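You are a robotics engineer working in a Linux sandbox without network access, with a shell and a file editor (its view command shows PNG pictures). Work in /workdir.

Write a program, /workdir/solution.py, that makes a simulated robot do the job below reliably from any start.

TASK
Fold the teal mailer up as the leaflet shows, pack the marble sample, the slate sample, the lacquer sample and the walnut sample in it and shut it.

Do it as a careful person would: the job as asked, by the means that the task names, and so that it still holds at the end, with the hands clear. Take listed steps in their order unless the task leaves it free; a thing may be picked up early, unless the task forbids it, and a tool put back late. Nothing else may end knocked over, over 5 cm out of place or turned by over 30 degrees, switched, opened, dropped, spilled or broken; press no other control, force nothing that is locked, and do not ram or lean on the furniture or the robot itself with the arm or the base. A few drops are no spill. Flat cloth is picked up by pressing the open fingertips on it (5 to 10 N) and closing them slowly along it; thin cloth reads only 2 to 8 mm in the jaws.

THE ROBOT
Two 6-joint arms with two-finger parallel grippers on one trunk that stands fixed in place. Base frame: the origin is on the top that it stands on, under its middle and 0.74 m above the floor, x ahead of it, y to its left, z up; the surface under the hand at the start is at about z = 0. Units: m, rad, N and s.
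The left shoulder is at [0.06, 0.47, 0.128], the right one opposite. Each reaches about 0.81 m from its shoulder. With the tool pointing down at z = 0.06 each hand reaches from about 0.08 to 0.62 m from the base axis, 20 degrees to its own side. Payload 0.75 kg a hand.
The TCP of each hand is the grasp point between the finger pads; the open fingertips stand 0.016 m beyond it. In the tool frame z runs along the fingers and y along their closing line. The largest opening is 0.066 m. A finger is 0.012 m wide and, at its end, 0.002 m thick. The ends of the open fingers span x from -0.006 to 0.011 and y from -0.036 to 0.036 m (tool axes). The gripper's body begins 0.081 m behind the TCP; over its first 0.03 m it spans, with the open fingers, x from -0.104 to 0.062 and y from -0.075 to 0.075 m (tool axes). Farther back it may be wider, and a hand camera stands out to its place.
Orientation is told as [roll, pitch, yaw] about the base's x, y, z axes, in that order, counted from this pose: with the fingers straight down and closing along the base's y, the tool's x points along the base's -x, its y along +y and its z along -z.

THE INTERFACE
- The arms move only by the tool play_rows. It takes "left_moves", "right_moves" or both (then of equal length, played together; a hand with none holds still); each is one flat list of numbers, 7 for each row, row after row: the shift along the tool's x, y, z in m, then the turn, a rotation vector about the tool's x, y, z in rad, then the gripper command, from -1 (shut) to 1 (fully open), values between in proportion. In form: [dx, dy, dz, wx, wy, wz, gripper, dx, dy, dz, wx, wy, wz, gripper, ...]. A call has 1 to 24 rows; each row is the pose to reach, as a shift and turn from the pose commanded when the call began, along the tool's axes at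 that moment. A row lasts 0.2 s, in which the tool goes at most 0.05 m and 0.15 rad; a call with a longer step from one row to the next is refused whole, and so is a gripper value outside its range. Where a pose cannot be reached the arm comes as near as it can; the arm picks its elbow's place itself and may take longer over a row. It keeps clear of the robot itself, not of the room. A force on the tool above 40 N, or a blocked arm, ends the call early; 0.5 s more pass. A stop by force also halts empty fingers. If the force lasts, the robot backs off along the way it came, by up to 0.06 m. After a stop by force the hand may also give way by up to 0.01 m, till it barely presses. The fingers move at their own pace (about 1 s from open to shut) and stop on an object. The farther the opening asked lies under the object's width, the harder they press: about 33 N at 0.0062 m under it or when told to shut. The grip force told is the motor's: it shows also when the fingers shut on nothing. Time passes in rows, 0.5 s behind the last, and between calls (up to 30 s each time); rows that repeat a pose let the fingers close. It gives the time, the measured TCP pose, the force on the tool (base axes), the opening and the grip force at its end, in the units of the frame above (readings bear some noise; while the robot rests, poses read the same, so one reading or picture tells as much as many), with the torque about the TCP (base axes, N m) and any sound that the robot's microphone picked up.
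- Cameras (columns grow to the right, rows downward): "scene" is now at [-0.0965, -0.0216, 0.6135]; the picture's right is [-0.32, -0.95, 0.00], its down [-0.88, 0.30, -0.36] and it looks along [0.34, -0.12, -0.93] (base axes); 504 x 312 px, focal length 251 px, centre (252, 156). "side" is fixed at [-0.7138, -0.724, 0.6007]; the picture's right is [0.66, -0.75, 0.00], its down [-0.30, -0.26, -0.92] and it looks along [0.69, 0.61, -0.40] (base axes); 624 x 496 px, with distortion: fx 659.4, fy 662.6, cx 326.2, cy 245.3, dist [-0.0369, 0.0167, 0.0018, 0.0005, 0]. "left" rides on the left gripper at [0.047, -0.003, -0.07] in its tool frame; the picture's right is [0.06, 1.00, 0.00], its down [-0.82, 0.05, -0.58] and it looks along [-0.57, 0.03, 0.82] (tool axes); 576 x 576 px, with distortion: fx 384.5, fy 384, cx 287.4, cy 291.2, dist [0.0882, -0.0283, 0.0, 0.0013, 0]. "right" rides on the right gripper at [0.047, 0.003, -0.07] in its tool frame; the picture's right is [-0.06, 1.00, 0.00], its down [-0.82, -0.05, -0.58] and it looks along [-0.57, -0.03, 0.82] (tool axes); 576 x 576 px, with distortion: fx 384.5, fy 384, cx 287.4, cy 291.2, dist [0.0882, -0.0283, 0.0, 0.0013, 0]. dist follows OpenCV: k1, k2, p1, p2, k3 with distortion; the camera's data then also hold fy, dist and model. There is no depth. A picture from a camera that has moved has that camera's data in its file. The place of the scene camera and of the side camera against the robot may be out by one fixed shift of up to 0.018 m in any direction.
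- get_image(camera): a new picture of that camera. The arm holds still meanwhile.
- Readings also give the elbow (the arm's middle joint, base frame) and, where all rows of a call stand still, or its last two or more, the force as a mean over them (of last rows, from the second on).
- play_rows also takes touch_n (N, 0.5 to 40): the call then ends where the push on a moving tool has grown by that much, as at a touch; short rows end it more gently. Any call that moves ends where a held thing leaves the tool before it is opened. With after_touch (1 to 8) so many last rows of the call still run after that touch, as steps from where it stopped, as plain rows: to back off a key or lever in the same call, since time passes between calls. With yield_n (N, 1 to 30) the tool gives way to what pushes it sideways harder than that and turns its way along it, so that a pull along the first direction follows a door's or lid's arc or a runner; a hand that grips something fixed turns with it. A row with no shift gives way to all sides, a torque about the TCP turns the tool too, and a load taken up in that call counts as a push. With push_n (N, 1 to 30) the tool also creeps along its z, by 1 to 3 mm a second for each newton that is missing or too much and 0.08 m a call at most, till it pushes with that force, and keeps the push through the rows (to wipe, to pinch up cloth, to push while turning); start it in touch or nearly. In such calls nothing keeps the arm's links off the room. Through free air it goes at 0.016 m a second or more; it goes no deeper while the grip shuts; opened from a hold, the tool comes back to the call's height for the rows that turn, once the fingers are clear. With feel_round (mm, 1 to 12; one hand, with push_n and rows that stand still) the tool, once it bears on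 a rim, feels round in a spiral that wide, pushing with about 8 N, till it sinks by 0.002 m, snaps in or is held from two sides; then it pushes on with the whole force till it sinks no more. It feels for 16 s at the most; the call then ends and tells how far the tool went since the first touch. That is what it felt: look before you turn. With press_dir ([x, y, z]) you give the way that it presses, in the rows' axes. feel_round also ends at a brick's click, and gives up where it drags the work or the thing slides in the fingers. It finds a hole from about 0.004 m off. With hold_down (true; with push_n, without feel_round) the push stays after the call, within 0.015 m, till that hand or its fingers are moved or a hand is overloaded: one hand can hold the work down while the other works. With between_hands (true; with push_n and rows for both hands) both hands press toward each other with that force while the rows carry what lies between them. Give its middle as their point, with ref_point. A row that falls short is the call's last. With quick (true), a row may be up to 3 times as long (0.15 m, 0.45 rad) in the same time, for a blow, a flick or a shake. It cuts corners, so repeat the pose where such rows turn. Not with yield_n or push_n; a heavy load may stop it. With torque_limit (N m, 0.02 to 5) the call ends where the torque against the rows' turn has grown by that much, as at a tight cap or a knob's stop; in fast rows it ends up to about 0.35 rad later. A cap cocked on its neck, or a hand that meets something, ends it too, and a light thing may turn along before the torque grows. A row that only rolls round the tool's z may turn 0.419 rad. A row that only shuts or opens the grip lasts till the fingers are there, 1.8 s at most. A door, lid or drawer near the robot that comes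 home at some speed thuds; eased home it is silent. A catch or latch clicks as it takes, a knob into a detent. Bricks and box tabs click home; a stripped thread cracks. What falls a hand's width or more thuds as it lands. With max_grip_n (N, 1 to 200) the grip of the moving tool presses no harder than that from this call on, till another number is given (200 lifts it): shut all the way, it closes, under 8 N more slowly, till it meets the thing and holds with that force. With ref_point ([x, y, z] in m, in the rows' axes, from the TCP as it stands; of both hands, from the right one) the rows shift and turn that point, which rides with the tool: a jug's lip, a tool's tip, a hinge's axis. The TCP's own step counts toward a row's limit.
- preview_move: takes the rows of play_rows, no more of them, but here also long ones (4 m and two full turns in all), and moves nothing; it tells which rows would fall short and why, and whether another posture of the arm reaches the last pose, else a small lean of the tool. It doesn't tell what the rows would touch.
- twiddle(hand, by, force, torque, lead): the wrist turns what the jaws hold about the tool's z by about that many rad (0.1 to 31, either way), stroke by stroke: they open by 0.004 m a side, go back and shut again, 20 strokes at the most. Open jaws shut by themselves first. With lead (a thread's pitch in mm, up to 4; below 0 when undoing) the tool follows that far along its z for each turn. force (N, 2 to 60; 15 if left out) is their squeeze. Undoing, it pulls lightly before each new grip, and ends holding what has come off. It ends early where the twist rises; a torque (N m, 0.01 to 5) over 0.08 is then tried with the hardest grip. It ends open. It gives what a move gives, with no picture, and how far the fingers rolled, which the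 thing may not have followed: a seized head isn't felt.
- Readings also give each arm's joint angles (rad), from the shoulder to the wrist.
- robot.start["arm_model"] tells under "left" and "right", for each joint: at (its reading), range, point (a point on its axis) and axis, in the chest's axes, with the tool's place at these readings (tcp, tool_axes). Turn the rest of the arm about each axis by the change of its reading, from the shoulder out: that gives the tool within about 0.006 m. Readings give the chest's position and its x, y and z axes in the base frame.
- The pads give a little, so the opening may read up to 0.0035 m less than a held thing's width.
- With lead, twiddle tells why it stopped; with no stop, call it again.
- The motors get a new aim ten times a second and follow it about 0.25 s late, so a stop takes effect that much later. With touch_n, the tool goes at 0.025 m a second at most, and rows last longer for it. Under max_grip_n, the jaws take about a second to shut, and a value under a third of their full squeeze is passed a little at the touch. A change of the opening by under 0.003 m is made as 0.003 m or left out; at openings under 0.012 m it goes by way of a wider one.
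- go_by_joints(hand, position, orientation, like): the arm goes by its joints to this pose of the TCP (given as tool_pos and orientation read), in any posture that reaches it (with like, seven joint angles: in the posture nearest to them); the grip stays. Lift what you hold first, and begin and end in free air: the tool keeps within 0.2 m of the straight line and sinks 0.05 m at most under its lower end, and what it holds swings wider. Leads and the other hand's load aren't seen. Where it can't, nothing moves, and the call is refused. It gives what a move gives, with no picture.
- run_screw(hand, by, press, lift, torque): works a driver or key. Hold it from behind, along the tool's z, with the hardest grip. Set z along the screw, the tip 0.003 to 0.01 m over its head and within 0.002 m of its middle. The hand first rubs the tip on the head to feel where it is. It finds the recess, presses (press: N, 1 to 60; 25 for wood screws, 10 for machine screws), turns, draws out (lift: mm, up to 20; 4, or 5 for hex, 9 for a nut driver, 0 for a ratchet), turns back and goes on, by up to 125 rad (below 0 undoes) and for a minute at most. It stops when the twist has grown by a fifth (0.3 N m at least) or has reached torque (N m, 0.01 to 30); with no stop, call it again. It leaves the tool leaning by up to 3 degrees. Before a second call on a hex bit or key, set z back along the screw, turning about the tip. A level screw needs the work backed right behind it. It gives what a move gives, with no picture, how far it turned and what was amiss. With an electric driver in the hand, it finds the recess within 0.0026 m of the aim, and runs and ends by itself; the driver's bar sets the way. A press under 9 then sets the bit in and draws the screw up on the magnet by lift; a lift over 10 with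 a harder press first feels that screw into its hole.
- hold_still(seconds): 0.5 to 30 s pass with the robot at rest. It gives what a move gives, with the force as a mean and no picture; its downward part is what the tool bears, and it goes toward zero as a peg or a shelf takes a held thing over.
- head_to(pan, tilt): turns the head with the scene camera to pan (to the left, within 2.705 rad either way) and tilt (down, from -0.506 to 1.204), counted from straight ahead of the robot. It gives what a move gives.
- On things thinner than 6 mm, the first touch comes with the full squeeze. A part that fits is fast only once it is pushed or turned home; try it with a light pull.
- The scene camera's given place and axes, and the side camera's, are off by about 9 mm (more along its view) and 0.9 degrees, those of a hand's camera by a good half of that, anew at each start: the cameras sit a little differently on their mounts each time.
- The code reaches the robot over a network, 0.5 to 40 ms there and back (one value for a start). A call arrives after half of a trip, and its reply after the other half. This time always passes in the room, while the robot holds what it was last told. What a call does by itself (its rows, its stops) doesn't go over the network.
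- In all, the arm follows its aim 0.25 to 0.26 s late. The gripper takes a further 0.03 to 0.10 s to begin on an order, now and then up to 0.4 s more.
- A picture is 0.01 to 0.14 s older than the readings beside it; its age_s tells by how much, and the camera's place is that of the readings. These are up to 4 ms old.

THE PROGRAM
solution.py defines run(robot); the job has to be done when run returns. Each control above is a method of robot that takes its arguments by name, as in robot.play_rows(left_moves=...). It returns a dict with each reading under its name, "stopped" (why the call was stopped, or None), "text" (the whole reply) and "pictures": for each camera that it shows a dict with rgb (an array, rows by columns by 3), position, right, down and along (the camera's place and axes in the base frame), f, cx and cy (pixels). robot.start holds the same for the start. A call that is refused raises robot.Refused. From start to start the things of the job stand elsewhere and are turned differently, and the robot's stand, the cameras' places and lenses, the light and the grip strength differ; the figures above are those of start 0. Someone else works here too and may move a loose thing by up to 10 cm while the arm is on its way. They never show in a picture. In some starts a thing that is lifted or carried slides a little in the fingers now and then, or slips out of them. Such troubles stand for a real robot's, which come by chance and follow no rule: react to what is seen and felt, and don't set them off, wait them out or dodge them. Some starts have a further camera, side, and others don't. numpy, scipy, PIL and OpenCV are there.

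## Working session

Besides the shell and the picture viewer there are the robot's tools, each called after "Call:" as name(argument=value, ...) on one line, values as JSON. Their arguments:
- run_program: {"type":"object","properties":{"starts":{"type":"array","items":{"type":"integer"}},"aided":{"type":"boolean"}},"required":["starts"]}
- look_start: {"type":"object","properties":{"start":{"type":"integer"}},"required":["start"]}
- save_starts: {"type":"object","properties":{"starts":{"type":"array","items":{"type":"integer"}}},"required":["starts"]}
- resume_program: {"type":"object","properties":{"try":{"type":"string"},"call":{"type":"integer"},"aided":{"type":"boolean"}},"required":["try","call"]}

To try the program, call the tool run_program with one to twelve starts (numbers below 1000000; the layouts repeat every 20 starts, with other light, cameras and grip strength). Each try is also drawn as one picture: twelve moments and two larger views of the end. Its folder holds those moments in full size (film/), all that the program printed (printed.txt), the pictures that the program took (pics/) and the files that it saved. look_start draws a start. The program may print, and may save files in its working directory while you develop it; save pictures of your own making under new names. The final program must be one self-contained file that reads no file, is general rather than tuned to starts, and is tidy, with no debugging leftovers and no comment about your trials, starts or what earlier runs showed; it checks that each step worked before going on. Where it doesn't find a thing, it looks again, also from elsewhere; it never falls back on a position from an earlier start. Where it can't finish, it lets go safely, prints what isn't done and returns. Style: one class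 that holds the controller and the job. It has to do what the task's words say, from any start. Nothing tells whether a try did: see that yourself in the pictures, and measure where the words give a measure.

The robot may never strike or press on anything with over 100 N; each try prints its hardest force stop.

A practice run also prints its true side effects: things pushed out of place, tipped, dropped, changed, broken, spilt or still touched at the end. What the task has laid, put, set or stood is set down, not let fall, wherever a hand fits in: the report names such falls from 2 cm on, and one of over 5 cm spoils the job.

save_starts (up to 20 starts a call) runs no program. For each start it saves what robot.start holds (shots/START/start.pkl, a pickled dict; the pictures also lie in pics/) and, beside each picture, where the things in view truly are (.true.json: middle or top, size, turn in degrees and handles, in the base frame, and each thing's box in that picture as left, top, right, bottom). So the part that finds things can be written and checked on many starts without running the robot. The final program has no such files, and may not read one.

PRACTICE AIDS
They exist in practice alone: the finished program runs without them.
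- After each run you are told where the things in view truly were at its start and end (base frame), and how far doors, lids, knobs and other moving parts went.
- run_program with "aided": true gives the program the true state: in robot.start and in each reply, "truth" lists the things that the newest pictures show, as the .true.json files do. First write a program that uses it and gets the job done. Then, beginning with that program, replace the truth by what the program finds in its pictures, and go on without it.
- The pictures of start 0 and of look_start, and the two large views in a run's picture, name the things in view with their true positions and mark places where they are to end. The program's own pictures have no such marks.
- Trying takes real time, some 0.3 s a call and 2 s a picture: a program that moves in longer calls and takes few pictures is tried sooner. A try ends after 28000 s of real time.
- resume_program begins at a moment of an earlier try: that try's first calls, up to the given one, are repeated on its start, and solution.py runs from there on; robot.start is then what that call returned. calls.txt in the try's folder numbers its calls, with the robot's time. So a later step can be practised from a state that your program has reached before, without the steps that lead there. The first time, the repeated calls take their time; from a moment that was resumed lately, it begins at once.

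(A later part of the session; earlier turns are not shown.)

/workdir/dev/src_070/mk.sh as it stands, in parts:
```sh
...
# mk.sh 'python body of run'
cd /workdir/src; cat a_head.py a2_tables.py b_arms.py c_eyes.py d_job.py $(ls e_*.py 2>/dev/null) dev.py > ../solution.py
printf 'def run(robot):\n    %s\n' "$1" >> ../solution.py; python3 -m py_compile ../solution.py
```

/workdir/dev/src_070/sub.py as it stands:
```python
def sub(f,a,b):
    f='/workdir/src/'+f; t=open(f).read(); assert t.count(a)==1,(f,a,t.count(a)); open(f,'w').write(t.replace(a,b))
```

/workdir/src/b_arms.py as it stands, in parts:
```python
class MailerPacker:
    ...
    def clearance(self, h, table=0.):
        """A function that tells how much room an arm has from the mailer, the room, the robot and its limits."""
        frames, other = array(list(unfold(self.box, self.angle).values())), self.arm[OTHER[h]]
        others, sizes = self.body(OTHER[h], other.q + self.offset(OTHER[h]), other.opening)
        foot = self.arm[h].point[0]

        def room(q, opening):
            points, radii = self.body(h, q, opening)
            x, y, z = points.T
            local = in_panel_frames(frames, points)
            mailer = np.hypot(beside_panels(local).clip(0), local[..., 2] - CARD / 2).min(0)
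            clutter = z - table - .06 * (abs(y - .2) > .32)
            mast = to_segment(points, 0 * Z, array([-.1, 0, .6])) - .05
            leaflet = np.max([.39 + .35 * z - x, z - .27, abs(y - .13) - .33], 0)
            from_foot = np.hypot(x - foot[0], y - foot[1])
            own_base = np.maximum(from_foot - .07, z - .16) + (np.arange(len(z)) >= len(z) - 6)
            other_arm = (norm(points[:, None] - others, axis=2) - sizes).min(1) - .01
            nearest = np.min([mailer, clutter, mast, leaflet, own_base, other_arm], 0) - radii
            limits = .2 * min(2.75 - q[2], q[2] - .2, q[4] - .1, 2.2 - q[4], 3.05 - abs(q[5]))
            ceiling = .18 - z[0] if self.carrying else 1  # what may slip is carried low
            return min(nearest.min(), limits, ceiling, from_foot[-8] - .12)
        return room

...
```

```bash
cd /workdir/src; cat d_job.py
```

```text
    # ------------------------------------------------------------------ common moves

    @staticmethod
    def require(condition, trouble):
        if not condition:
            raise RuntimeError(trouble)

    def panel(self, name, angle=None):
        """A panel's transform in the mailer frame, as it stands or at another angle."""
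        return unfold(np.eye(4), self.angle if angle is None else {**self.angle, name: angle})[name]

    def approach(self, h, target, opening, above=FREE, behind=0.):
        """Travel to a stand-off from a pose in the mailer frame, and look from there until the mailer stays put."""
        def standoff():
            return self.box @ shift(above) @ target() @ shift(-behind * Z)

        self.holds[h] = None
        for _ in range(3):
            self.travel(h, standoff(), opening)
            self.look(h)
            if norm(gap(self.arm[h].goal, standoff())[:3]) < .02:
                return self.box @ target()
        raise RuntimeError('the mailer does not stay where it is seen')

    def park(self, h):
        self.holds[h] = None
        self.travel(h, attitude(array([.3, .44 * SIDE[h], .2]), 0, 0, -90), self.arm[h].opening)

    def press_on(self, h, spot, way, force, opening=0., above=.04 * Z):
        """Hold the mailer down with the fingertips."""
        goal = self.approach(h, lambda: touching(mm(*spot), Z, *way, opening), opening, above)
        self.bear(h, goal, force)
        self.holds[h] = 'pressing'

    def lift_off(self, h):
        self.move_by(h, .045 * Z)
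        self.holds[h] = None

    def slide(self, target, forces, rounds=4):
        """Drag the mailer with the hands that press on it; one hand can only shift it, two can also turn it."""
        before = {h: -self.arm[h].load[2] for h in forces}
        for _ in range(rounds):
            if len(forces) == 1:
                target = pose(self.box[:3, :3], target[:3, 3])
            way = gap(self.box, target)
            if norm(way[:2]) < .008 and abs(way[5]) < .05:
                break
            end, paths = blend(self.box, target, 1.2), {}
            count = 2 + int(max(norm(way[:3]) / .012, abs(way[5]) / .05))
            for h, force in forces.items():
                start = shift(gap(self.arm[h].goal, self.where(h))[:3] * (1, 1, 0)) @ self.arm[h].goal
                spot = at(inverse(self.box) @ start, TIP)
                pulls = [at(blend(self.box, end, (k + 1) / count), spot) - at(self.box, spot) for k in range(count)]
                load = force * (.6 * pulls[-1] / max(norm(pulls[-1]), .01) - Z)
                paths[h] = [(shift(pull) @ start, None, load) for pull in pulls]
                paths[h].append((paths[h][-1][0], None, -force * Z))
            self.play(**paths)
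            self.expect_box(target, .004 + .15 * norm(way[:2]) + .03 * abs(way[5]))
            self.look()
        for h in forces:
            self.lean_on(h, before[h])

    def grip_front_wall(self, h):
        """Take the upright front wall from above: a hold that also carries and turns the mailer."""
        if self.holds[h] == 'front wall':
            return
        v, tilt = (50, 12) if h == 'left' else (-42, 28)
        goal = self.approach(h, lambda: attitude(mm(-61.3, v, 33), tilt, -90 * SIDE[h], 90 * SIDE[h]), .05, .06 * Z)
        self.reach(h, goal)
        self.jaws(h, 0)
        self.expect('front wall', 90, 3)
        self.look()
        self.holds[h] = 'front wall'

    def carry(self, h, target, force):
        """Move the mailer by its front wall, then press it down."""
        way = gap(self.box, target)
        if norm(way[:2]) > .006 or abs(way[5]) > .04:
            self.reach(h, target @ inverse(self.box) @ self.where(h), load=-Z, step=.015)
            self.expect_box(target, .005)
            self.look()
        self.lean_on(h, force)

    def pry(self, h, name, edge, way, push, top, deepest):
        """Lift a flat flap by the friction of one fingertip on its cut edge, so that it stays a little raised."""
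        panel, edge = PANELS[name], mm(*edge, 0)
        inward = panel.inward
        radius = (panel.hinge - edge) @ inward

        def finger_at(point):
            return attitude(point, *way, -(JAW / 2 + .001) * np.cos(rad(way[2])))

        start = self.approach(h, lambda: finger_at(edge - .012 * inward), JAW, .035 * Z)
        edge[2], axes = self.bear(h, start, 5), self.box[:3, :3]
        self.ground = np.clip(.7 * edge[2], -.001, .001)  # where this hand has felt the table
        for depth in mm(*range(-7, deepest + 1, 2)):
            down = 0 if self.felt(h) > 22 else 3
            self.go(h, self.box @ finger_at(edge + depth * inward), load=axes @ (push * inward - down * Z), step=.005)
            self.dwelt(h, 'slid')  # dev
            if self.felt(h) > 27 and depth > -.004:
                break
        edge, rows = edge + depth * inward, []
        for angle in rad(np.arange(0, top + 1, 2)):
            out, up = Z * np.sin(angle) - inward * np.cos(angle), Z * np.cos(angle) + inward * np.sin(angle)
            load = axes @ (push * (.2 * min(1, 3 * angle) * up - out))
            rows.append((self.box @ finger_at(edge + (inward + out) * radius), None, load))
        self.play(**{h: rows})
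        self.move_by(h, -.025 * inward)
        self.expect(name, .33 * top, 10)
        self.look(h)

    def pushing(self, name, angle, rest, behind=0.):
        """Row for shut fingertips that hold a flap at an angle from its outer face, against its spring."""
        panel, frame = PANELS[name], self.panel(name, angle)
        u, v, *way = ramp(angle, PUSHES[name])
        point = at(frame, mm(u, v, -behind))
        point[2] = max(point[2], .006)
        bend = np.clip(angle - rest, 0, max(0, .42 * angle + 5))
        force = CREASE * panel.length * rad(bend) / abs((panel.hinge - mm(u, v, 0)) @ panel.inward)
        return self.box @ touching(point, -frame[:3, 2], *way), None, self.box[:3, :3] @ frame[:3, 2] * force

    def overbend(self, h, name, start, top, back):
        """Push a flap far past its place and dwell there, so that the crease sets; then ease it back."""
        rest, set_ = self.angle[name], .63 * top - 4.5
        count = 2 + int((top - start) / 6)
        self.play(**{h: [self.pushing(name, angle, rest) for angle in np.linspace(start, top, count)]})
        for _ in range(2):
            self.insist(h)
            self.wait(4.5)
        self.dwelt(h, name)  # dev
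        self.play(**{h: [self.pushing(name, angle, set_) for angle in np.linspace(top, set_ + back, 8)]})
        self.expect(name, set_, 8)

    def sweep(self, h, name, top):
        """Fold in an ear or a wing that stands upright."""
        def behind_flap():
            return inverse(self.box) @ self.pushing(name, self.angle[name], 90, 12 if 'ear' in name else 16)[0]

        goal = self.approach(h, behind_flap, 0, behind=.06)
        self.reach(h, goal @ shift(-.03 * Z))
        self.go(h, goal, step=.012)
        self.play(**{h: [self.pushing(name, self.angle[name], 90, 6)]})
        self.overbend(h, name, self.angle[name], top, 24)
        self.draw_back(h, .075, step=.008)
        if self.holds[OTHER[h]] == 'front wall':
            self.expect('back wall', self.angle['back wall'], 5)
        self.look(h)

    # ------------------------------------------------------------------ finding the mailer

    def find_mailer(self):
        for pan in (.1, .5, -.3, .1):
            self.note(self.robot.head_to(pan=pan, tilt=1.2))
            view = self.snap('scene')
            self.expect_box(place(.15, .1, 0), .1)
            x, y, yaw = self.search(view, (.25, .35, np.pi))
            self.expect_box(place(x, y, deg(yaw)), .02)
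            self.absorb([view], .001)
            if self.agreement['scene'] > .6:
                return
        raise RuntimeError('the mailer is not to be seen')

    def viewpoint(self, target, distance, way):
        """Tool pose from which the hand's camera looks at a point."""
        return attitude(target, *way) @ shift(TIP - mm(47, 0, -70) - distance * array([-.57, 0, .82]))

    def calibrate(self, h, count=7):
        """Look at the blank from unlike postures, which shows the joints' offsets and how the camera sits."""
        room, found = self.clearance(h, .04), []
        for _ in range(400):
            u, v, distance, *way = self.chance.uniform((-.06, -.1, .22, 0, -75, -180), (.2, .16, .3, 60, 75, 180))
            way[1] -= 90 * SIDE[h]
            goal = self.viewpoint(at(self.box, (u, v * SIDE[h], 0)), distance, way)
            q, miss = self.posture(h, goal)
            camera_low = at(goal, mm(47, 0, -70))[2] < .16
            if miss < .001 and room(q, JAW) > .035 and abs(q[3]) < 1.5 and abs(q[5]) < 2.6 and not camera_low:
                found.append((goal, q * (3, 2, 2, 1, 1.5, .7)))
            if len(found) == 30:
                break
        self.require(len(found) >= count, 'no room to look at the mailer')
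        chosen = [max(found, key=lambda one: one[0][2, 3])]
        while len(chosen) < count:
            chosen.append(max(found, key=lambda one: min(norm(one[1] - other[1]) for other in chosen)))
        for goal, _ in chosen:
            self.travel(h, goal, JAW)
            self.go(h, goal)
            self.look(h, drift=.0002)
        self.park(h)

    # ------------------------------------------------------------------ back and front wall

    def press_floor(self):
        self.press_on('left', (-15, -10, 3), (42, -10 - deg(self.state[PLACE][2]), -90), 10, .06)

    def lay_straight(self):
        """Bring the blank to where the right hand gets at its back ear; the left hand stays on it."""
        target = place(.08, .2, 0)
        self.press_floor()
        for _ in range(3):
            askew = deg(self.state[PLACE][2])
            if abs(askew) < 5:
                break
            self.press_on('right', (185, -100, 3), (42, 68 - askew, -90), 8)
            self.slide(target, {'left': 6, 'right': 9}, 1)
            self.lift_off('right')
        self.slide(target, {'left': 8})
        self.lean_on('left', 13)

    @staticmethod
    def ear_grip(wall, ear, slant_, finger=0.):
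        """The right hand's hold on the right back ear, in the mailer frame."""
        frame = unfold(np.eye(4), {'back wall': wall, 'right back ear': ear})['right back ear']
        along = array([-np.sin(rad(slant_)), np.cos(rad(slant_)), 0])
        return frame @ tool(mm(104, -113, 1.5), along, Z, TIP + Y * finger)

    def take_back_ear(self):
        for depth in (-1, 1, 3):
            if self.angle['right back ear'] < 12:
                self.pry('right', 'right back ear', (92, -151), (49, 112, 0), 5, 52, depth)
        self.require(self.angle['right back ear'] >= 12, 'the back ear does not lift')
        lower = JAW / 2 + .002
        self.reach('right', self.box @ attitude(mm(104, -170, 4), 47, 112, 0, .001 - lower), opening=JAW)
        self.go('right', self.box @ attitude(mm(104, -122, 4), 47, 112, 0, .001 - lower), step=.008)
        self.go('right', self.box @ self.ear_grip(0, 52, 15, -lower), step=.008)
        shares = (.85, .7, .55, .4, .25, .1, 0, 0, 0)
        self.play(right=[(self.box @ self.ear_grip(0, 52, 15, -share * lower), share * JAW, None) for share in shares])

    def swing_back_wall(self, first, last, rest, way, end=None):
        """Turn the back wall by its ear; with an end pose, both hands also drag the mailer there."""
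        start, target = self.box, self.box if end is None else end
        holder, drag = inverse(start) @ self.arm['left'].goal, gap(start, target)[:3]
        paths, count = {h: [] for h in HANDS}, 3 + int(max(abs(last - first) / 5, norm(drag) / .01))
        for share in np.linspace(0, 1, count):
            angle, box = first + (last - first) * share, blend(start, target, share)
            axes, pull = (box @ self.panel('back wall', angle))[:3, :3], drag / max(norm(drag), .02) * (share < 1)
            bend = np.clip(angle - rest, 0, .43 * angle + 6) * np.interp(angle, (125, 150), (1, 1.3))
            push = CREASE * PANELS['back wall'].length * rad(bend) / .052 * (axes @ (-.5, 0, 1))
            paths['left'].append((box @ holder, None, 7 * (.6 * pull - Z)))
            paths['right'].append((box @ self.ear_grip(angle, *ramp(angle, way)), None, push + 2 * pull))
        self.play(**({'right': paths['right']} if end is None else paths))
        self.expect('back wall', last, 7)
        self.expect('right back ear', ramp(last, way)[0], 7)

    def raise_back_wall(self):
        rest = self.angle['back wall']
        if rest > 78:
            return
        if rest < 25:
            self.lay_straight()
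            self.take_back_ear()
        else:
            def ear():
                return self.ear_grip(self.angle['back wall'], self.angle['right back ear'], ramp(rest, EAR_RISING)[1])

            self.press_floor()
            self.reach('right', self.approach('right', ear, .04, behind=.05))
            self.jaws('right', 0)
        self.swing_back_wall(rest, 90, rest, EAR_RISING)
        self.look()
        self.require(self.angle['back wall'] > 65, 'the back wall does not come up with its ear')
        self.swing_back_wall(90, 52, 50, EAR_FOLDING)
        target = place(.205, .205, 0)
        self.swing_back_wall(52, 52, 50, EAR_FOLDING, target)
        self.expect_box(target, .008)
        self.look()
        self.lift_off('left')
        self.press_on('left', (-108, -50, 3), (44, 0, 180), 12)
        self.swing_back_wall(52, 156, 50, EAR_FOLDING)
        self.wait(9)
        self.dwelt('right', 'back wall')  # dev
        self.swing_back_wall(156, 92, 95, [(90, -15, 40), (157, -41, 42)])
        self.expect('left back ear', -16, 8)
        self.look()
        # The ear has been bent backwards; bend it forwards again.
        self.play(right=[(self.box @ self.ear_grip(90, ear, 38), None, FREE) for ear in range(-10, 60, 8)])
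        self.wait(4)
        self.play(right=[(self.box @ self.ear_grip(90, ear, 38), None, FREE) for ear in (46, 38, 30)])
        self.let_go('right', .03, .05)
        self.move_by('right', -.05 * Y, opening=0)
        self.expect('back wall', 86, 5)
        self.expect('right back ear', 19, 8)
        self.look('right')
        self.require(self.angle['back wall'] > 72, 'the back wall does not stay up')

    def raise_front_wall(self):
        name, target = 'front wall', place(.25, .21, 0)
        if self.angle[name] > 76:
            return
        if self.angle[name] < 45 and norm(gap(self.box, target)[:2]) > .02:
            if self.holds['left'] != 'pressing':
                self.press_floor()
            self.slide(target, {'left': 8})
        self.press_on('right', (5, -112, 3), (42, 85, 0), 22, above=mm(0, -40, 40))
        if self.holds['left'] == 'pressing':
            self.lift_off('left')
        for depth in (1, 3, 5):
            if self.angle[name] < 7:
                self.pry('left', name, (-123, -72), (54, -6, 180), 9, 50, depth)
        self.require(self.angle[name] >= 7, 'the front wall does not lift')
        start = max(5, self.angle[name] - 20)
        before = shift(self.box[:3, :3] @ mm(-22, 0, 0)) @ self.pushing(name, start, 90)[0]
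        if norm(gap(self.arm['left'].goal, before)[:3]) > .12:
            self.travel('left', shift(.03 * Z) @ before)
        self.reach('left', before, opening=0)
        self.overbend('left', name, start, 145, -8)
        self.move_by('left', mm(-30, 0, 50))
        for side in HANDS:
            self.expect(f'{side} front ear', -15, 8)
        self.look('left')
        self.require(self.angle['front wall'] > 72, 'the front wall does not stay up')

    # ------------------------------------------------------------------ ears and side walls

    def hold_for(self, h, target):
        """Let the other hand hold the mailer, at a place where this hand can work on its own side."""
        other = OTHER[h]
        if self.holds[other] == 'pressing':
            self.lift_off(other)
        if self.holds[h] == 'front wall':
            self.let_go(h, .04, .07)
            self.park(h)
        self.grip_front_wall(other)
        if self.holds[h] == 'pressing':
            self.move_by(h, mm(0, 30 * SIDE[h], 40))
            self.holds[h] = None
        self.carry(other, target, 15 if other == 'left' else 18)

    def fold_ears(self, h):
        self.hold_for(h, place(.255, .208, 0) if h == 'right' else place(.25, .085, -1))
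        for name, top in ((f'{h} back ear', 150), (f'{h} front ear', 143)):
            for attempt in range(2):
                if self.angle[name] < 80:
                    self.sweep(h, name, top + 6 * attempt)
            self.require(self.angle[name] > 70, f'the {name} does not stay in')

    def straighten_back_wall(self, h):
        """Push the back wall upright by a lid wing, so that its ear lies flat under the side wall."""
        name, sign = f'{h} lid wing', SIDE[h]

        def behind(wall):
            frame = unfold(np.eye(4), {**self.angle, 'back wall': wall})[name]
            return touching(at(frame, mm(185, sign * 120, -3)), -frame[:3, 2], 62, -sign * 78, 180)

        self.go(h, self.approach(h, lambda: behind(self.angle['back wall'] - 7), 0, mm(0, sign * 55, 0)), learn=False)
        self.go(h, self.box @ behind(94), step=.015, repeat=3)
        self.go(h, self.box @ behind(78), step=.008)
        self.move_by(h, mm(0, sign * 40, 0))
        self.expect('back wall', 86, 4)
        self.look(h)

    def rolling(self, h, outer, top, inner, reach, tilt, forward, opening, inward, down):
        """Row for a finger that pushes on a side wall, given the angles of its three folds."""
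        sign, total = SIDE[h], outer + top + inner

        def way(angle):
            return array([0, sign * np.cos(rad(angle)), np.sin(rad(angle))])

        hinge, normal = mm(-10 - (tilt - 2) / 5.3, sign * 98.3, 1.5), way(total + 90)
        point = hinge + (63 * way(outer) + 6.8 * way(outer + top) + reach * way(total) - 1.5 * normal) / 1000
        point -= normal * (58 - reach) / 1000 * np.tan(rad(max(0, 110 - tilt - total)))
        along = slant(tilt, -90 * sign) * np.cos(rad(forward)) + X * np.sin(rad(forward))
        closing, opening = slant(tilt + 90, -90 * sign), opening / 1000
        if outer == 90 and tilt < 54:
            opening = min(opening, ((hinge - point)[1] * sign + .002) / abs(closing[1]))
        goal = self.box @ tool(point, along, -sign * closing, TIP - sign * Y * opening / 2)
        return goal, opening, self.box[:3, :3] @ (0, -sign * inward, -down)

    def roll(self, h, table, height=0., heed=0.):
        """Lead the finger this high over a table's path; till the wall is upright, make good a share of its error."""
        lift = height
        for a, b in zip(table, table[1:]):
            rows = [self.rolling(h, *knot) for knot in np.linspace(a, b, 7)[1:]]
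            self.play(**{h: [(shift(lift * Z) @ goal, opening, load) for goal, opening, load in rows]})
            self.dwelt(h, str(b[:3]) + ' lift %.1f' % (lift * 1000))  # dev
            if b[0] < 90:
                lift += heed * (rows[-1][0][2, 3] + height - self.where(h)[2, 3])

    def expect_side(self, h, angles, spread):
        for name, angle in zip(('outer wall', 'wall top', 'inner wall'), angles):
            self.expect(f'{h} {name}', angle, spread)

    def start_side(self, h):
        """Get under the flat side wall and crease it upward, so that it stays half raised."""
        sign, inner = SIDE[h], f'{h} inner wall'
        if self.angle[inner] < 12:
            self.hold_for(h, place(.255, .212, 0) if h == 'right' else place(.25, .09, -10))
            for depth in (-1, 1, 3):
                if self.angle[inner] < 12:
                    self.pry(h, inner, (-22, sign * 228), (49, -90 * sign, 90 + 90 * sign), 5, 64, depth)
            self.require(self.angle[inner] >= 12, f'the {inner} does not lift')
            self.move_by(h, mm(-20, sign * 10, 0))
        self.hold_for(h, ROLLING_PLACE[h])
        if self.angle['back wall'] < 81:
            self.straighten_back_wall(h)
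        under = self.approach(h, lambda: attitude(mm(-20, sign * 212, 8), 40, -90 * sign, 90 + 90 * sign), 0,
                              mm(0, sign * 25, 35))
        self.reach(h, shift(self.box[:3, :3] @ mm(0, sign * 25, 0)) @ under)
        self.go(h, under, step=.008, learn=False)
        self.roll(h, SIDE_RISING)
        self.wait(3)
        self.go(h, self.rolling(h, 15, 0, 26, 42, 45, 0, 0, 0, 0)[0], load=FREE, step=.02)
        self.expect_side(h, (36, 0, 26), 8)
        self.look(h)
        self.require(self.angle[f'{h} outer wall'] > 20, f'the {h} wall does not come up')

    def roll_side(self, h):
        """Push the side wall upright and its top over the ears."""
        sign, outer, before = SIDE[h], f'{h} outer wall', self.box

        def shoving(angle):
            point = at(self.panel(outer, angle), mm(-20, sign * 147, -2))
            return attitude(point, 55, -90 * sign, 90 + 90 * sign, sign * .017)

        if self.angle[f'{h} wall top'] + self.angle[f'{h} inner wall'] > 75:
            # The wall has been rolled before and curls away from the upper finger, so the lower one raises it.
            first = self.angle[outer] - 10
            self.reach(h, self.approach(h, lambda: shoving(first), .034, behind=.05))
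            self.play(**{h: [(self.box @ shoving(angle), None, FREE) for angle in np.linspace(first, 90, 12)]})
            self.ground -= .0015
            self.roll(h, SIDE_CORNER[5:], self.ground + ROLLING_HEIGHT[h] - .001)
        else:
            first, opening, _ = self.rolling(h, *SIDE_CORNER[0])
            outside = shift(self.box[:3, :3] @ mm(0, sign * 10, 0)) @ first
            if norm(gap(self.arm[h].goal, outside)[3:]) > .3:
                self.travel(h, outside, opening)
            self.go(h, outside, opening)
            self.reach(h, first)
            self.roll(h, SIDE_CORNER, self.ground + ROLLING_HEIGHT[h], .7)
        self.wait(8)
        self.expect_side(h, (90, 90, 36), 5)
        self.look()
        self.require(norm(gap(before, self.box)[:2]) < .012, f'the {h} wall shoves the mailer instead of bending')

    def pinch_side(self, h):
        """Pinch the inner wall against the outer one, rocking so that its tabs clear the floor and drop into it."""
        upright = self.rolling(h, *SIDE_UPRIGHT)[0]

        def rocked(angle, rise):
            return shift(Z * rise / 1000) @ turn(self.box[:3, 0], -SIDE[h] * rad(angle), at(upright, TIP)) @ upright

        grip = .0065
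        for force in (14, 18, 20, 20, 20):
            self.reach(h, self.arm[h].goal, learn=False)
            self.dwelt(h, 'trimmed')  # dev
            self.play(**{h: [(rocked(angle, angle / 5), 0, Z * angle / 5)
                             for angle in (0, 0, 2, 5, 8, 11, 14, 16, 16)]})
            self.dwelt(h, 'pinched')  # dev
            self.play(**{h: [(rocked(angle, 0), 0, FREE) for angle in (11, 6, 2, 2)]})
            self.dwelt(h, 'level')  # dev
            if self.clicks < 2 and self.width(h) < .0094:
                # A grip that just slides drags the inner wall down with it.
                self.play(**{h: [(rocked(0, -down), grip, -Z * force * down / 10)
                                 for down in (0, 0, 2, 4, 6, 8, 10, 10)]})
                grip += -.0015 if self.where(h)[2, 3] < upright[2, 3] - .005 else .0005
                self.dwelt(h, 'dragged')  # dev
            self.go(h, self.where(h), self.width(h) + .006, -Z, repeat=1)
            self.go(h, upright, load=FREE, learn=False)
            if self.clicks >= 2:
                break
        self.jaws(h, .04)
        self.draw_back(h, .06)

    def fold_side(self, h):
        outer = f'{h} outer wall'
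        if self.angle[outer] < 20:
            self.start_side(h)
        if self.clicks < 2:
            self.hold_for(h, ROLLING_PLACE[h])
            if self.angle[outer] < 80:
                self.roll_side(h)
                self.roll(h, SIDE_PINCH)
            else:
                astride = inverse(self.box) @ self.rolling(h, *SIDE_UPRIGHT)[0]
                self.reach(h, self.approach(h, lambda: astride, .04, behind=.06))
            self.pinch_side(h)
        if self.clicks < 2:
            self.expect_side(h, (72, 70, 80), 18)
            self.look(h)
            self.require(self.angle[outer] > 80, f'the {h} wall springs open again')
            self.expect_side(h, (90, 78, 101), 2)
            self.press_on(h, (-20, SIDE[h] * 95, 65), (18, -90 * SIDE[h], 90 * SIDE[h]), 18)
            self.lift_off(h)
        self.require(self.clicks >= 2, f'the tabs of the {h} wall have not clicked')
        for name, angle in SIDE_LATCHED.items():
            self.lock(f'{h} {name}', angle)
        self.look(h)
        self.clicks = 0
```

```bash
cd /workdir/src; cat e_a_samples.py e_lid.py
```

```text
    # ------------------------------------------------------------------ samples

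    def stands_out(self, view, poses, margin):
        """For a block at each pose (x, y, yaw): how plain it is, how sharp its outline is, and its relative tone."""
        camera = self.camera_pose(view, self.state)
        middle, way = poses[:, :1] + 1j * poses[:, 1:2], np.exp(1j * poses[:, 2:])

        def tones(spots, height):
            flat = middle + spots * way
            points = np.dstack([flat.real, flat.imag, .005 + height + 0 * flat.real])
            return sample(view.tones, project(view, camera, points)[0])

        far = (((complex(*camera[:2, 3]) - middle) / way - BLOCK_RIM) / BLOCK_SIDES).real < 0
        inside = np.hstack([tones(.55 * BLOCK_RIM, BLOCK[2]), tones(BLOCK_RIM - margin * BLOCK_SIDES, BLOCK[2] * far)])
        outside = tones(BLOCK_RIM + margin * BLOCK_SIDES, BLOCK[2] * far)
        tone = np.median(inside[:, :16], axis=1, keepdims=True)
        contrast = np.median(outside, axis=1, keepdims=True) - tone
        telling = contrast / (inside.var(1, keepdims=True) + outside.var(1, keepdims=True) + .004)

        def unlike(points):
            return (dot(points - tone, telling) / (dot(contrast, telling) + .2)).clip(0, 1).mean(1)

        plain = (contrast[:, 0, :2].max(1) / .3).clip(0, 1)
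        glaring = outside[..., 0] > np.log(262)
        on_wood = (((outside[..., 1] / .15 - .7).clip(0, 1) + glaring).clip(0, 1).mean(1) / .6).clip(0, 1)
        within, beyond = (tones(BLOCK_RIM + step * margin * BLOCK_SIDES, BLOCK[2] * far) for step in (-.4, .4))
        sharp = (norm(beyond - within, axis=2) / .25).clip(0, 1).mean(1)
        return (unlike(outside) - unlike(inside)) * plain * on_wood * (tone[:, 0, 2] > -.2), sharp, -contrast[:, 0]

    def blocks(self, camera, middle, reach, least=.65):
        """The sample-sized blocks that a camera shows within some reach of a place, the plainest first."""
        view, found = self.snap(camera), []
        red, green, blue = np.moveaxis(np.log(view.rgb + 20), 2, 0)
        view.tones = np.dstack([green, 2 * (red - blue), 2 * (red - green)])
        steps = np.arange(-reach, reach + .001, .006)
        poses = np.stack(np.meshgrid(middle[0] + steps, middle[1] + steps, rad([0, 30, 60])), -1).reshape(-1, 3)
        rough = np.concatenate([self.stands_out(view, part, .009)[0] for part in np.array_split(poses, 9)])
        while len(found) < 8 and rough.max() > .2:
            best = poses[[rough.argmax()]] + np.outer(rad([0, 45, 90, 135]), Z)
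            rough[norm(poses[:, :2] - best[0, :2], axis=1) < .035] = 0
            for share in (1, .5, .3, .1):
                tried = np.resize(best, (900, 3)) + self.chance.uniform(-1, 1, (900, 3)) * (.012, .012, .4) * share
                best = tried[np.argsort(-sum(self.stands_out(view, tried, .003)[:2]))[:15]]
            (x, y, yaw), ((plain,), _, (tone,)) = best[0], self.stands_out(view, best[:1], .007)
            score = (plain + self.stands_out(view, best[:1], .003)[1][0]) / 2
            found.append(SimpleNamespace(middle=array([x, y, 0]), yaw=deg(yaw), score=score, tone=tone))
        self.sighted(view, found)  # dev
        return sorted((block for block in found if block.score > least), key=lambda block: -block.score)

    def find_samples(self):
        """The samples that are still to be packed, by name; the hand looks too if the head does not see them all."""
        names, found = [name for name in SAMPLES if name not in self.packed], []
        for spot in (None, (.1, -.25, 0), (.3, -.15, 0), (.12, -.05, 0)):
            if spot and len(found) < len(names):
                self.travel('right', self.viewpoint(array(spot), .3, (0, 20, -90)), JAW)
            if len(found) < len(names):
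                for block in self.blocks('right', spot, .15) if spot else self.blocks('scene', (.18, -.1), .33):
                    known = [one.middle for one in found] + (self.mirages if block.score < .75 else [])
                    if all(norm(block.middle - other) > .03 for other in known):
                        found.append(block)
        misfit = [[min(norm(block.tone - SAMPLES[name]) ** 2, .3) - 2 * block.score for block in found]
                  for name in names]
        return {names[row]: found[column] for row, column in zip(*linear_sum_assignment(misfit))}

    def choose_grasp(self, block, others):
        """The quarter turn and tilt at which the right hand has most room round a sample; a new try gets another."""
        room = self.clearance('right', -1)

        def holding(quarter, tilt):
            return attitude(block.middle + .004 * Z, tilt, block.yaw + 90 * quarter, 90)

        def merit(grasp):
            (q, miss), (quarter, tilt) = self.posture('right', holding(*grasp)), grasp
            tips = at(holding(*grasp), TIP + np.outer((1, -1), Y) * JAW / 2)
            crowding = max([0] + [.036 - norm(tips - other.middle, axis=1).min() for other in others])
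            habit = .012 * (quarter % 2) + abs(tilt - 5) / 5000 + .006 * self.grasps.count(grasp)
            return min(room(q, JAW), .03) - miss - 2 * crowding - habit

        grasps = sorted(product(range(4), (0, 12, -12, 22, 32)), key=merit, reverse=True)
        self.grasps.append(next((one for one in grasps[:12] if self.may_reach('right', holding(*one))), grasps[0]))
        return self.grasps[-1]

    def pick(self, block, others):
        """Take a sample by two opposite sides; tells the hand's tilt against it."""
        quarter, tilt = self.choose_grasp(block, others)
        heading = block.yaw + 90 * quarter
        if block.score < .75:
            self.mirages.append(block.middle)

        def grasp():
            turned = (block.yaw + 90 * quarter - heading + 45) % 90 - 45
            return attitude(block.middle + (.003 + abs(tilt) / 10000) * Z, tilt, heading + turned, 90)

        self.travel('right', grasp() @ shift(-.09 * Z), JAW)
        for behind, within in ((.09, .06), (.04, .015)):
            self.reach('right', grasp() @ shift(-behind * Z))
            seen = self.blocks('right', block.middle, .033, .5)
            seen = [one for one in seen if norm(one.middle - block.middle) < within]
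            self.require(seen, 'the sample is not where it was seen')
            block = max(seen, key=lambda one: one.score - 10 * norm(one.middle - block.middle))
        self.reach('right', grasp() @ shift(-.03 * Z))
        self.go('right', grasp(), step=.008, learn=False)
        height = self.where('right')[2, 3] - grasp()[2, 3]
        self.require(height < .011, 'the fingers have come down on something')
        self.go('right', shift((max(height, 0) + .002) * Z) @ grasp(), learn=False)
        self.jaws('right', 0)
        self.dwelt('right', 'took q%d t%d h%.1f' % (quarter, tilt, height * 1000))  # dev
        self.require(.034 < self.width('right') < .053, 'the sample is not in the jaws')
        self.carrying = True
        self.draw_back('right', .09, step=.02)
        return tilt

    def put(self, tilt, back, left):
        """Set the sample down in a corner of the mailer; by the lid the hand has to lean."""
        width, lean, above = self.width('right'), 24 * back, mm(-20 * back, 0, 90)
        half = (BLOCK[0] + BLOCK[1] - width) / 2
        point = array([.055 - half if back else half - .043, .035 if left else -.036, .008 + .004 * left])
        point[2] += half * np.sin(rad(abs(lean - tilt)))
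        goal = self.approach('right', lambda: turn(X, rad(9 * left), point) @ attitude(point, lean, 0, 90), 0, above)
        self.reach('right', shift(.7 * self.box[:3, :3] @ above) @ goal)
        self.go('right', goal, step=.012, learn=False)
        self.dwelt('right', 'put')  # dev
        self.carrying = False
        self.jaws('right', width + .009)
        self.move_by('right', above, step=.02)

    def contents(self):
        """Park the right hand and tell which spots over the mailer's floor show something else than teal."""
        self.park('right')
        view = self.snap('scene')
        self.absorb([view], .003)
        pixels = project(view, self.camera_pose(view, self.state), at(self.box, FLOOR_SPOTS))[0]
        return tealness(sample(view.rgb, pixels)) < .2

    def make_room(self):
        self.hold_for('left', place(.24, .07, 0))
        self.let_go('right')
        self.park('left')
        for name in ('front wall', 'back wall'):
            self.lock(name, 90)
        self.filled = self.contents()

    def pack(self, name):
        def arrived():
            filled = self.contents()
            self.counted(filled)  # dev
            if filled.sum() > self.filled.sum() + .4 * BLOCK[0] * BLOCK[1] / .004 ** 2:
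                self.filled, self.grasps = filled, []
                self.packed.append(name)
            return name in self.packed

        if self.fetching == name and arrived():
            return
        self.fetching, lying = name, self.find_samples()
        self.require(name in lying, f'the {name} sample is not to be seen')
        tilt = self.pick(lying.pop(name), lying.values())
        corners = [(back, left) for back in (True, False) for left in (True, False)]

        def taken(corner):
            middle = mm(33 if corner[0] else -20, 35 if corner[1] else -35, 0)
            return self.filled[(abs(FLOOR_SPOTS - middle) < .02)[:, :2].all(1)].mean().round(1).clip(.2)

        self.put(tilt, *min(corners, key=taken))
        self.require(arrived(), f'the {name} sample is not in the mailer')

    # ------------------------------------------------------------------ lid

    def grip_lid(self, h):
        """Take the upright lid from above, so that it stands still while a wing is folded."""
        def top():
            u = at(self.panel('lid'), mm(238, 0, 1.5))[0]
            return attitude(array([u, 0 if h == 'left' else -.012, .185]), 10 if h == 'left' else 25, -90 * SIDE[h], 90)

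        self.reach(h, self.approach(h, top, .05, behind=.09))
        self.jaws(h, 0)
        self.lean_on(h, 9)
        self.holds[h] = 'lid'
        self.look()

    def fold_wing(self, h):
        name, other = f'{h} lid wing', OTHER[h]
        if self.angle[name] >= 74:
            return
        self.park(h)
        self.grip_lid(other)
        for top in (145, 152):
            if self.angle[name] < 74:
                self.sweep(h, name, top)
        self.let_go(other, .04, .09)
        self.holds[other] = None
        self.require(self.angle[name] > 65, f'the {name} does not stay in')

    def steady(self):
        if self.holds['right'] != 'pressing':
            self.park('left')
            self.press_on('right', (-38, -94, 65), (35, 90, 90), 10)

    def crease_tuck(self):
        """Fold the tuck flap over, only so far that it keeps the spring that holds the lid shut."""
        def grip(angle):
            along = -array([np.cos(rad(35)), np.sin(rad(35)), 0])
            return self.panel('tuck flap', angle) @ tool(mm(270, 20, 1.5), along, -Z)

        def row(angle, rest):
            force = CREASE * PANELS['tuck flap'].length * rad(np.clip(angle - rest, 0, .42 * angle + 5)) / .12
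            return self.box @ grip(angle), 0, self.box[:3, 0] * force

        if self.angle['tuck flap'] > 45:
            return
        self.steady()
        self.reach('left', self.approach('left', lambda: grip(self.angle['tuck flap']), .05, behind=.06))
        self.jaws('left', 0)
        first = self.angle['tuck flap']
        self.play(left=[row(angle, first) for angle in np.linspace(first, 95, 17)])
        self.wait(8)
        self.dwelt('left', 'tuck')  # dev
        self.play(left=[row(angle, 55) for angle in np.linspace(95, 55, 8)])
        self.let_go('left', .03, .06)
        self.expect('tuck flap', 55, 8)
        self.look('left')
        self.require(self.angle['tuck flap'] > 40, 'the tuck flap does not stay bent')

    @staticmethod
    def astride(point, tilt, finger):
        """The left hand over the lid's edge, one finger before it and one behind, in the mailer frame."""
        closing = array([np.cos(rad(tilt)), 0, np.sin(rad(tilt))])
        return tool(point, np.cross(Y, closing) * np.cos(rad(12)) - Y * np.sin(rad(12)), closing, TIP + finger * Y)

    def forking(self, lid, tuck, tilt, reach, forward, down):
        """Row for one finger on the tuck flap and one on the lid: the opening sets the angle between the two."""
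        frames = unfold(np.eye(4), {'back wall': 90, 'lid': lid, 'tuck flap': tuck})
        point, normal = at(frames['tuck flap'], mm(244.1 + reach, 10, 0)), frames['lid'][:3, 2]
        opening = (at(frames['lid'], mm(200, 0, 0)) - point) @ normal / (slant(tilt + 90, 0) @ normal)
        opening += np.interp(tuck, (102, 112), (.01, 0))  # room for the rear finger to pass the lid's edge
        return self.box @ self.astride(point, tilt, -opening / 2), opening, self.box[:3, :3] @ (forward, 0, -down)

    def shut_lid(self):
        def resting():
            lid = self.angle['lid'] + self.angle['back wall'] - 90
            return lid, self.angle['tuck flap'], *ramp(lid, LID_CLOSING)[1:3], 0, 0

        if self.angle['lid'] > 84:
            return
        self.steady()
        opening = self.forking(*resting())[1]
        goal = self.approach('left', lambda: inverse(self.box) @ self.forking(*resting())[0], opening, .05 * Z)
        self.reach('left', shift(.012 * Z) @ goal)
        start = np.clip(resting()[0], 0, 45)
        bent = start, *ramp(start, LID_CLOSING)
        knots = [resting(), (start, 90, *bent[2:]), bent] + [knot for knot in LID_CLOSING if knot[0] > start]
        for a, b in zip(knots, knots[1:]):
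            self.play(left=[self.forking(*knot) for knot in np.linspace(a, b, 7)[1:]])
            self.dwelt('left', '%.0f %.0f' % b[:2])  # dev
            self.require(gap(self.arm['left'].goal, self.where('left'))[2] < .008, 'the lid does not give way')
            if b[0] == 46:
                self.draw_back('right', .08)
                self.holds['right'] = None
        self.press_lid()

    def press_lid(self):
        """With the tuck flap inside, take the finger off it and push the lid down with the other one."""
        def lid(angle):
            return unfold(np.eye(4), {'back wall': 90, 'lid': angle})['lid']

        first, _, tilt = LID_CLOSING[-1][:3]
        arm, rows = self.arm['left'], []
        spot = at(inverse(self.box @ lid(first)) @ arm.goal, TIP + Y * arm.opening / 2)
        for angle in np.linspace(first, 92, 14):
            lean, opening = ramp(angle, [(first, tilt, arm.opening), (76, 0, JAW)])
            rows.append((self.box @ self.astride(at(lid(angle), spot), lean, opening / 2), opening, -5 * Z))
        self.play(left=rows)
        self.lean_on('left', 12)
        self.wait(8)
        self.dwelt('left', 'down')  # dev
        self.move_by('left', .08 * Z, step=.008)
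        for name, angle, spread in (('lid', 75, 18), ('tuck flap', 85, 12)):
            self.expect(name, angle, spread)
        # Seen from low at the side, a lid that has sprung up shows against the table.
        self.travel('left', self.viewpoint(at(self.box, mm(0, 0, 65)), .3, (35, -90, -90)), JAW)
        self.look('left')
        self.require(self.angle['lid'] > 84, 'the lid does not stay shut')
```

```bash
cd /workdir/src; PYTHONPATH=. python3 - <<'E'
from sub import sub
sub('e_a_samples.py', ".055 - half if back else half - .043,", ".055 - half if back else -.022,")
sub('b_arms.py', '''        """A function that tells how much room an arm has from the mailer, the room, the robot and its limits."""
''', '''        """A function that tells how much room an arm has from the mailer, the robot, its limits and keep-out zones.

        The zones cover whatever may stand on the table at either side of the work and upright beyond it.
        """
''')
E
./mk.sh "Dev(robot).go_on()"; OMP_NUM_THREADS=1 timeout 550 python3 fake.py 3 2>&1 | tail -15
```

```text
JOINTS by_joints<approach [ 1.2  0.3  2.   1.2 -0.1 -0.8]
JOINTS by_joints<approach [ 1.2  0.3  1.9  1.1  0.1 -0.3]
JOINTS by_joints<approach [1.2 0.4 1.8 0.9 0.2 0.1]
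Trying to shut the lid: the lid does not stay shut.
JOINTS by_joints<anchor [ 0.1 -0.4  2.   0.   1.5  0.1]
Trying to shut the lid: the lid does not stay shut.
JOINTS by_joints<anchor [ 0.1 -0.4  2.   0.   1.5  0.1]
Trying to shut the lid: the lid does not stay shut.
JOINTS by_joints<anchor [ 0.1 -0.4  2.   0.   1.5  0.1]
Trying to shut the lid: the lid does not stay shut.
Not done: shut the lid.
time 1070
```

Call:
run_program(starts=[300,301,302,303,304,305,306,309,311,313,316,318], aided=true)

```text
start 300: the program ran to its end; ended at 1117 s after 775 calls; force stops 0; side effects: none; picture: runs/090_start300/film.png
truly, at the start (base frame, m): teal mailer middle [0.125, 0.146, 0.002], turned -92.0 degrees; marble sample middle [0.141, -0.23, 0.014], turned 179.0 degrees; teal mailer inside top [0.129, 0.146, 0.003], turned -92.0 degrees; slate sample middle [0.056, -0.318, 0.014], turned 179.0 degrees; lacquer sample middle [0.063, -0.225, 0.014], turned 173.0 degrees; walnut sample middle [0.134, -0.324, 0.014], turned 173.0 degrees; blue pyjama top middle [0.324, -0.4, 0.029], its own corners (two of the hem, then the upper outer ends) [[0.372, -0.42, 0.002], [0.306, -0.414, 0.001], [0.238, -0.42, 0.001], [0.389, -0.362, 0.001]], the middle of its top edge [0.269, -0.385, 0.022], 20% lying open; fingertip towel middle [0.454, 0.679, 0.019], its own corners [[0.475, 0.755, 0.003], [0.546, 0.674, 0.003], [0.334, 0.617, 0.003], [0.465, 0.736, 0.029]], 33% lying open; teal mailer left lid wing middle [0.315, 0.249, 0.002], turned to 0.0 degrees (shut 90.0, open 0.0); fingertip towel middle [0.28, 0.71, 0.023], its own corners [[0.336, 0.695, 0.003], [0.292, 0.608, 0.003], [0.227, 0.621, 0.003], [0.358, 0.745, 0.003]], 27% lying open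; sample board middle [0.098, -0.274, 0.005], turned 176.0 degrees; teal mailer left back ear middle [0.222, 0.265, 0.002], turned to 0.0 degrees (shut 90.0, open 0.0); teal mailer left inner wall middle [0.133, 0.345, 0.002], turned to 0.0 degrees (shut 90.0, open 0.0); teal mailer left wall top middle [0.132, 0.311, 0.002], turned to 0.0 degrees (shut 90.0, open 0.0); teal mailer left outer wall middle [0.13, 0.276, 0.002], turned to 0.0 degrees (shut 90.0, open 0.0); teal mailer tuck flap middle [0.397, 0.135, 0.002], turned to -0.0 degrees (shut 90.0, open 0.0)
truly, at the end (base frame, m): teal mailer middle [0.244, 0.071, 0.002], turned -90.0 degrees; marble sample middle [0.28, 0.11, 0.011], turned 0.0 degrees; teal mailer inside top [0.248, 0.071, 0.003], turned -90.0 degrees; slate sample middle [0.278, 0.038, 0.011], turned -89.0 degrees; lacquer sample middle [0.223, 0.108, 0.011], turned -180.0 degrees; walnut sample middle [0.225, 0.035, 0.011], turned -88.0 degrees; blue pyjama top middle [0.324, -0.4, 0.029], its own corners (two of the hem, then the upper outer ends) [[0.372, -0.42, 0.002], [0.306, -0.414, 0.001], [0.238, -0.42, 0.001], [0.389, -0.362, 0.001]], the middle of its top edge [0.269, -0.385, 0.022], 20% lying open; teal mailer left wall top middle [0.244, 0.166, 0.065], turned to 81.3 degrees (shut 90.0, open 0.0); teal mailer left back ear middle [0.277, 0.166, 0.031], turned to 89.6 degrees (shut 90.0, open 0.0); teal mailer left outer wall middle [0.243, 0.169, 0.033], turned to 89.6 degrees (shut 90.0, open 0.0); teal mailer left inner wall middle [0.244, 0.162, 0.035], turned to 98.0 degrees (shut 90.0, open 0.0); teal mailer left lid wing middle [0.244, 0.158, 0.039], turned to 89.1 degrees (shut 90.0, open 0.0); fingertip towel middle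 [0.28, 0.71, 0.023], its own corners [[0.336, 0.695, 0.003], [0.292, 0.608, 0.003], [0.227, 0.621, 0.003], [0.358, 0.745, 0.003]], 27% lying open; sample board middle [0.098, -0.274, 0.005], turned 176.0 degrees; teal mailer left front ear middle [0.209, 0.166, 0.032], turned to 89.5 degrees (shut 90.0, open 0.0); fingertip towel middle [0.454, 0.679, 0.019], its own corners [[0.475, 0.755, 0.003], [0.546, 0.674, 0.003], [0.334, 0.617, 0.003], [0.465, 0.736, 0.029]], 33% lying open
truly, parts that move: teal mailer left lid wing turns from 90 (shut) to 0 (open) degrees: 0 at the start, 0 to 156.4 on the way, 89.1 at the end; teal mailer left back ear turns from 90 (shut) to 0 (open) degrees: 0 at the start, -17.1 to 153.7 on the way, 89.6 at the end; teal mailer left inner wall turns from 90 (shut) to 0 (open) degrees: 0 at the start, 0 to 120.6 on the way, 98 at the end; teal mailer left wall top turns from 90 (shut) to 0 (open) degrees: 0 at the start, -0.3 to 98.9 on the way, 81.3 at the end; teal mailer left outer wall turns from 90 (shut) to 0 (open) degrees: 0 at the start, -0.1 to 90.5 on the way, 89.6 at the end; teal mailer tuck flap turns from 90 (shut) to 0 (open) degrees: -0 at the start, -2.5 to 117.9 on the way, 88.6 at the end; teal mailer back wall turns from 90 (shut) to 0 (open) degrees: -0 at the start, -0 to 149.9 on the way, 91.2 at the end; teal mailer right back ear turns from 90 (shut) to 0 (open) degrees: 0 at the start, -36.5 to 155.9 on the way, 89.6 at the end

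start 301: the program ran to its end; ended at 1156 s after 806 calls; force stops 1, the hardest at 40 N; side effects: none; picture: runs/090_start301/film.png
truly, at the start (base frame, m): teal mailer middle [0.065, 0.177, 0.002], turned -85.0 degrees; marble sample middle [0.039, -0.116, 0.014], turned -92.0 degrees; teal mailer inside top [0.069, 0.177, 0.003], turned -85.0 degrees; slate sample middle [0.126, -0.202, 0.014], turned -92.0 degrees; lacquer sample middle [0.033, -0.194, 0.014], turned -98.0 degrees; walnut sample middle [0.133, -0.124, 0.014], turned -98.0 degrees; teal mailer right lid wing middle [0.258, 0.081, 0.002], turned to 0.0 degrees (shut 90.0, open 0.0); teal mailer tuck flap middle [0.336, 0.198, 0.002], turned to -0.0 degrees (shut 90.0, open 0.0); blue pyjama top middle [0.324, -0.4, 0.029], its own corners (two of the hem, then the upper outer ends) [[0.372, -0.42, 0.002], [0.306, -0.414, 0.001], [0.238, -0.42, 0.001], [0.389, -0.362, 0.001]], the middle of its top edge [0.269, -0.385, 0.022], 20% lying open; teal mailer lid middle [0.249, 0.191, 0.002], turned to -0.0 degrees (shut 90.0, open 0.0); teal mailer right back ear middle [0.166, 0.062, 0.002], turned to 0.0 degrees (shut 90.0, open 0.0); mailer leaflet middle [0.532, 0.238, 0.133], turned -100.0 degrees; teal mailer back wall middle [0.158, 0.184, 0.002], turned to -0.0 degrees (shut 90.0, open 0.0); teal mailer right wall top middle [0.078, 0.012, 0.002], turned to 0.0 degrees (shut 90.0, open 0.0); teal mailer right outer wall middle [0.075, 0.047, 0.002], turned to 0.0 degrees (shut 90.0, open 0.0); teal mailer right inner wall middle [0.081, -0.022, 0.002], turned to 0.0 degrees (shut 90.0, open 0.0)
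truly, at the end (base frame, m): teal mailer middle [0.241, 0.067, 0.002], turned -91.0 degrees; marble sample middle [0.27, 0.103, 0.011], turned 90.0 degrees; teal mailer inside top [0.245, 0.067, 0.003], turned -91.0 degrees; slate sample middle [0.277, 0.031, 0.011], turned -1.0 degrees; lacquer sample middle [0.216, 0.103, 0.011], turned 180.0 degrees; walnut sample middle [0.218, 0.032, 0.011], turned -1.0 degrees; blue pyjama top middle [0.324, -0.4, 0.029], its own corners (two of the hem, then the upper outer ends) [[0.372, -0.42, 0.002], [0.306, -0.414, 0.001], [0.238, -0.42, 0.001], [0.389, -0.362, 0.001]], the middle of its top edge [0.269, -0.385, 0.022], 20% lying open; mailer leaflet middle [0.532, 0.238, 0.133], turned -100.0 degrees; teal mailer left wall top middle [0.243, 0.162, 0.065], turned to 81.6 degrees (shut 90.0, open 0.0); teal mailer left back ear middle [0.276, 0.161, 0.031], turned to 89.6 degrees (shut 90.0, open 0.0); teal mailer left outer wall middle [0.243, 0.165, 0.033], turned to 89.6 degrees (shut 90.0, open 0.0); fingertip towel middle [0.28, 0.71, 0.023], its own corners [[0.336, 0.695, 0.003], [0.292, 0.608, 0.003], [0.227, 0.621, 0.003], [0.358, 0.745, 0.003]], 27% lying open; teal mailer left inner wall middle [0.243, 0.158, 0.035], turned to 97.7 degrees (shut 90.0, open 0.0); teal mailer left lid wing middle [0.243, 0.154, 0.039], turned to 89.1 degrees (shut 90.0, open 0.0); fingertip towel middle [0.454, 0.679, 0.019], its own corners [[0.475, 0.755, 0.003], [0.546, 0.674, 0.003], [0.334, 0.617, 0.003], [0.465, 0.736, 0.029]], 33% lying open; teal mailer left front ear middle [0.208, 0.163, 0.032], turned to 89.5 degrees (shut 90.0, open 0.0)
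truly, parts that move: teal mailer right lid wing turns from 90 (shut) to 0 (open) degrees: 0 at the start, 0 to 157.2 on the way, 89.1 at the end; teal mailer tuck flap turns from 90 (shut) to 0 (open) degrees: -0 at the start, -1.2 to 121.2 on the way, 88.6 at the end; teal mailer lid turns from 90 (shut) to 0 (open) degrees: -0 at the start, -5.9 to 91.1 on the way, 91 at the end; teal mailer right back ear turns from 90 (shut) to 0 (open) degrees: 0 at the start, -34.8 to 153.9 on the way, 89.6 at the end; teal mailer back wall turns from 90 (shut) to 0 (open) degrees: -0 at the start, -0 to 149.3 on the way, 91.2 at the end; teal mailer right wall top turns from 90 (shut) to 0 (open) degrees: 0 at the start, -1.1 to 98.7 on the way, 82.1 at the end; teal mailer right outer wall turns from 90 (shut) to 0 (open) degrees: 0 at the start, -0.1 to 90.7 on the way, 89.6 at the end; teal mailer right inner wall turns from 90 (shut) to 0 (open) degrees: 0 at the start, 0 to 122 on the way, 97.2 at the end

start 302: the program ran to its end; ended at 1147 s after 812 calls; force stops 0; side effects: none; picture: runs/090_start302/film.png
truly, at the start (base frame, m): teal mailer middle [0.103, 0.174, 0.002], turned -103.0 degrees; marble sample middle [0.26, -0.118, 0.014], turned -173.0 degrees; teal mailer inside top [0.107, 0.173, 0.003], turned -103.0 degrees; slate sample middle [0.188, -0.216, 0.014], turned -173.0 degrees; lacquer sample middle [0.182, -0.123, 0.014], turned -179.0 degrees; walnut sample middle [0.266, -0.211, 0.014], turned -179.0 degrees; sample board middle [0.224, -0.167, 0.005], turned -176.0 degrees; teal mailer right lid wing middle [0.257, 0.024, 0.002], turned to 0.0 degrees (shut 90.0, open 0.0); teal mailer lid middle [0.282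, 0.131, 0.002], turned to -0.0 degrees (shut 90.0, open 0.0); teal mailer tuck flap middle [0.367, 0.111, 0.002], turned to -0.0 degrees (shut 90.0, open 0.0); teal mailer right back ear middle [0.163, 0.034, 0.002], turned to 0.0 degrees (shut 90.0, open 0.0); teal mailer back wall middle [0.193, 0.153, 0.002], turned to -0.0 degrees (shut 90.0, open 0.0); teal mailer left lid wing middle [0.309, 0.239, 0.002], turned to 0.0 degrees (shut 90.0, open 0.0); mailer leaflet middle [0.534, 0.164, 0.133], turned -83.0 degrees; blue pyjama top middle [0.324, -0.4, 0.029], its own corners (two of the hem, then the upper outer ends) [[0.372, -0.42, 0.002], [0.306, -0.414, 0.001], [0.238, -0.42, 0.001], [0.389, -0.362, 0.001]], the middle of its top edge [0.269, -0.385, 0.022], 20% lying open; teal mailer right outer wall middle [0.073, 0.048, 0.002], turned to 0.0 degrees (shut 90.0, open 0.0)
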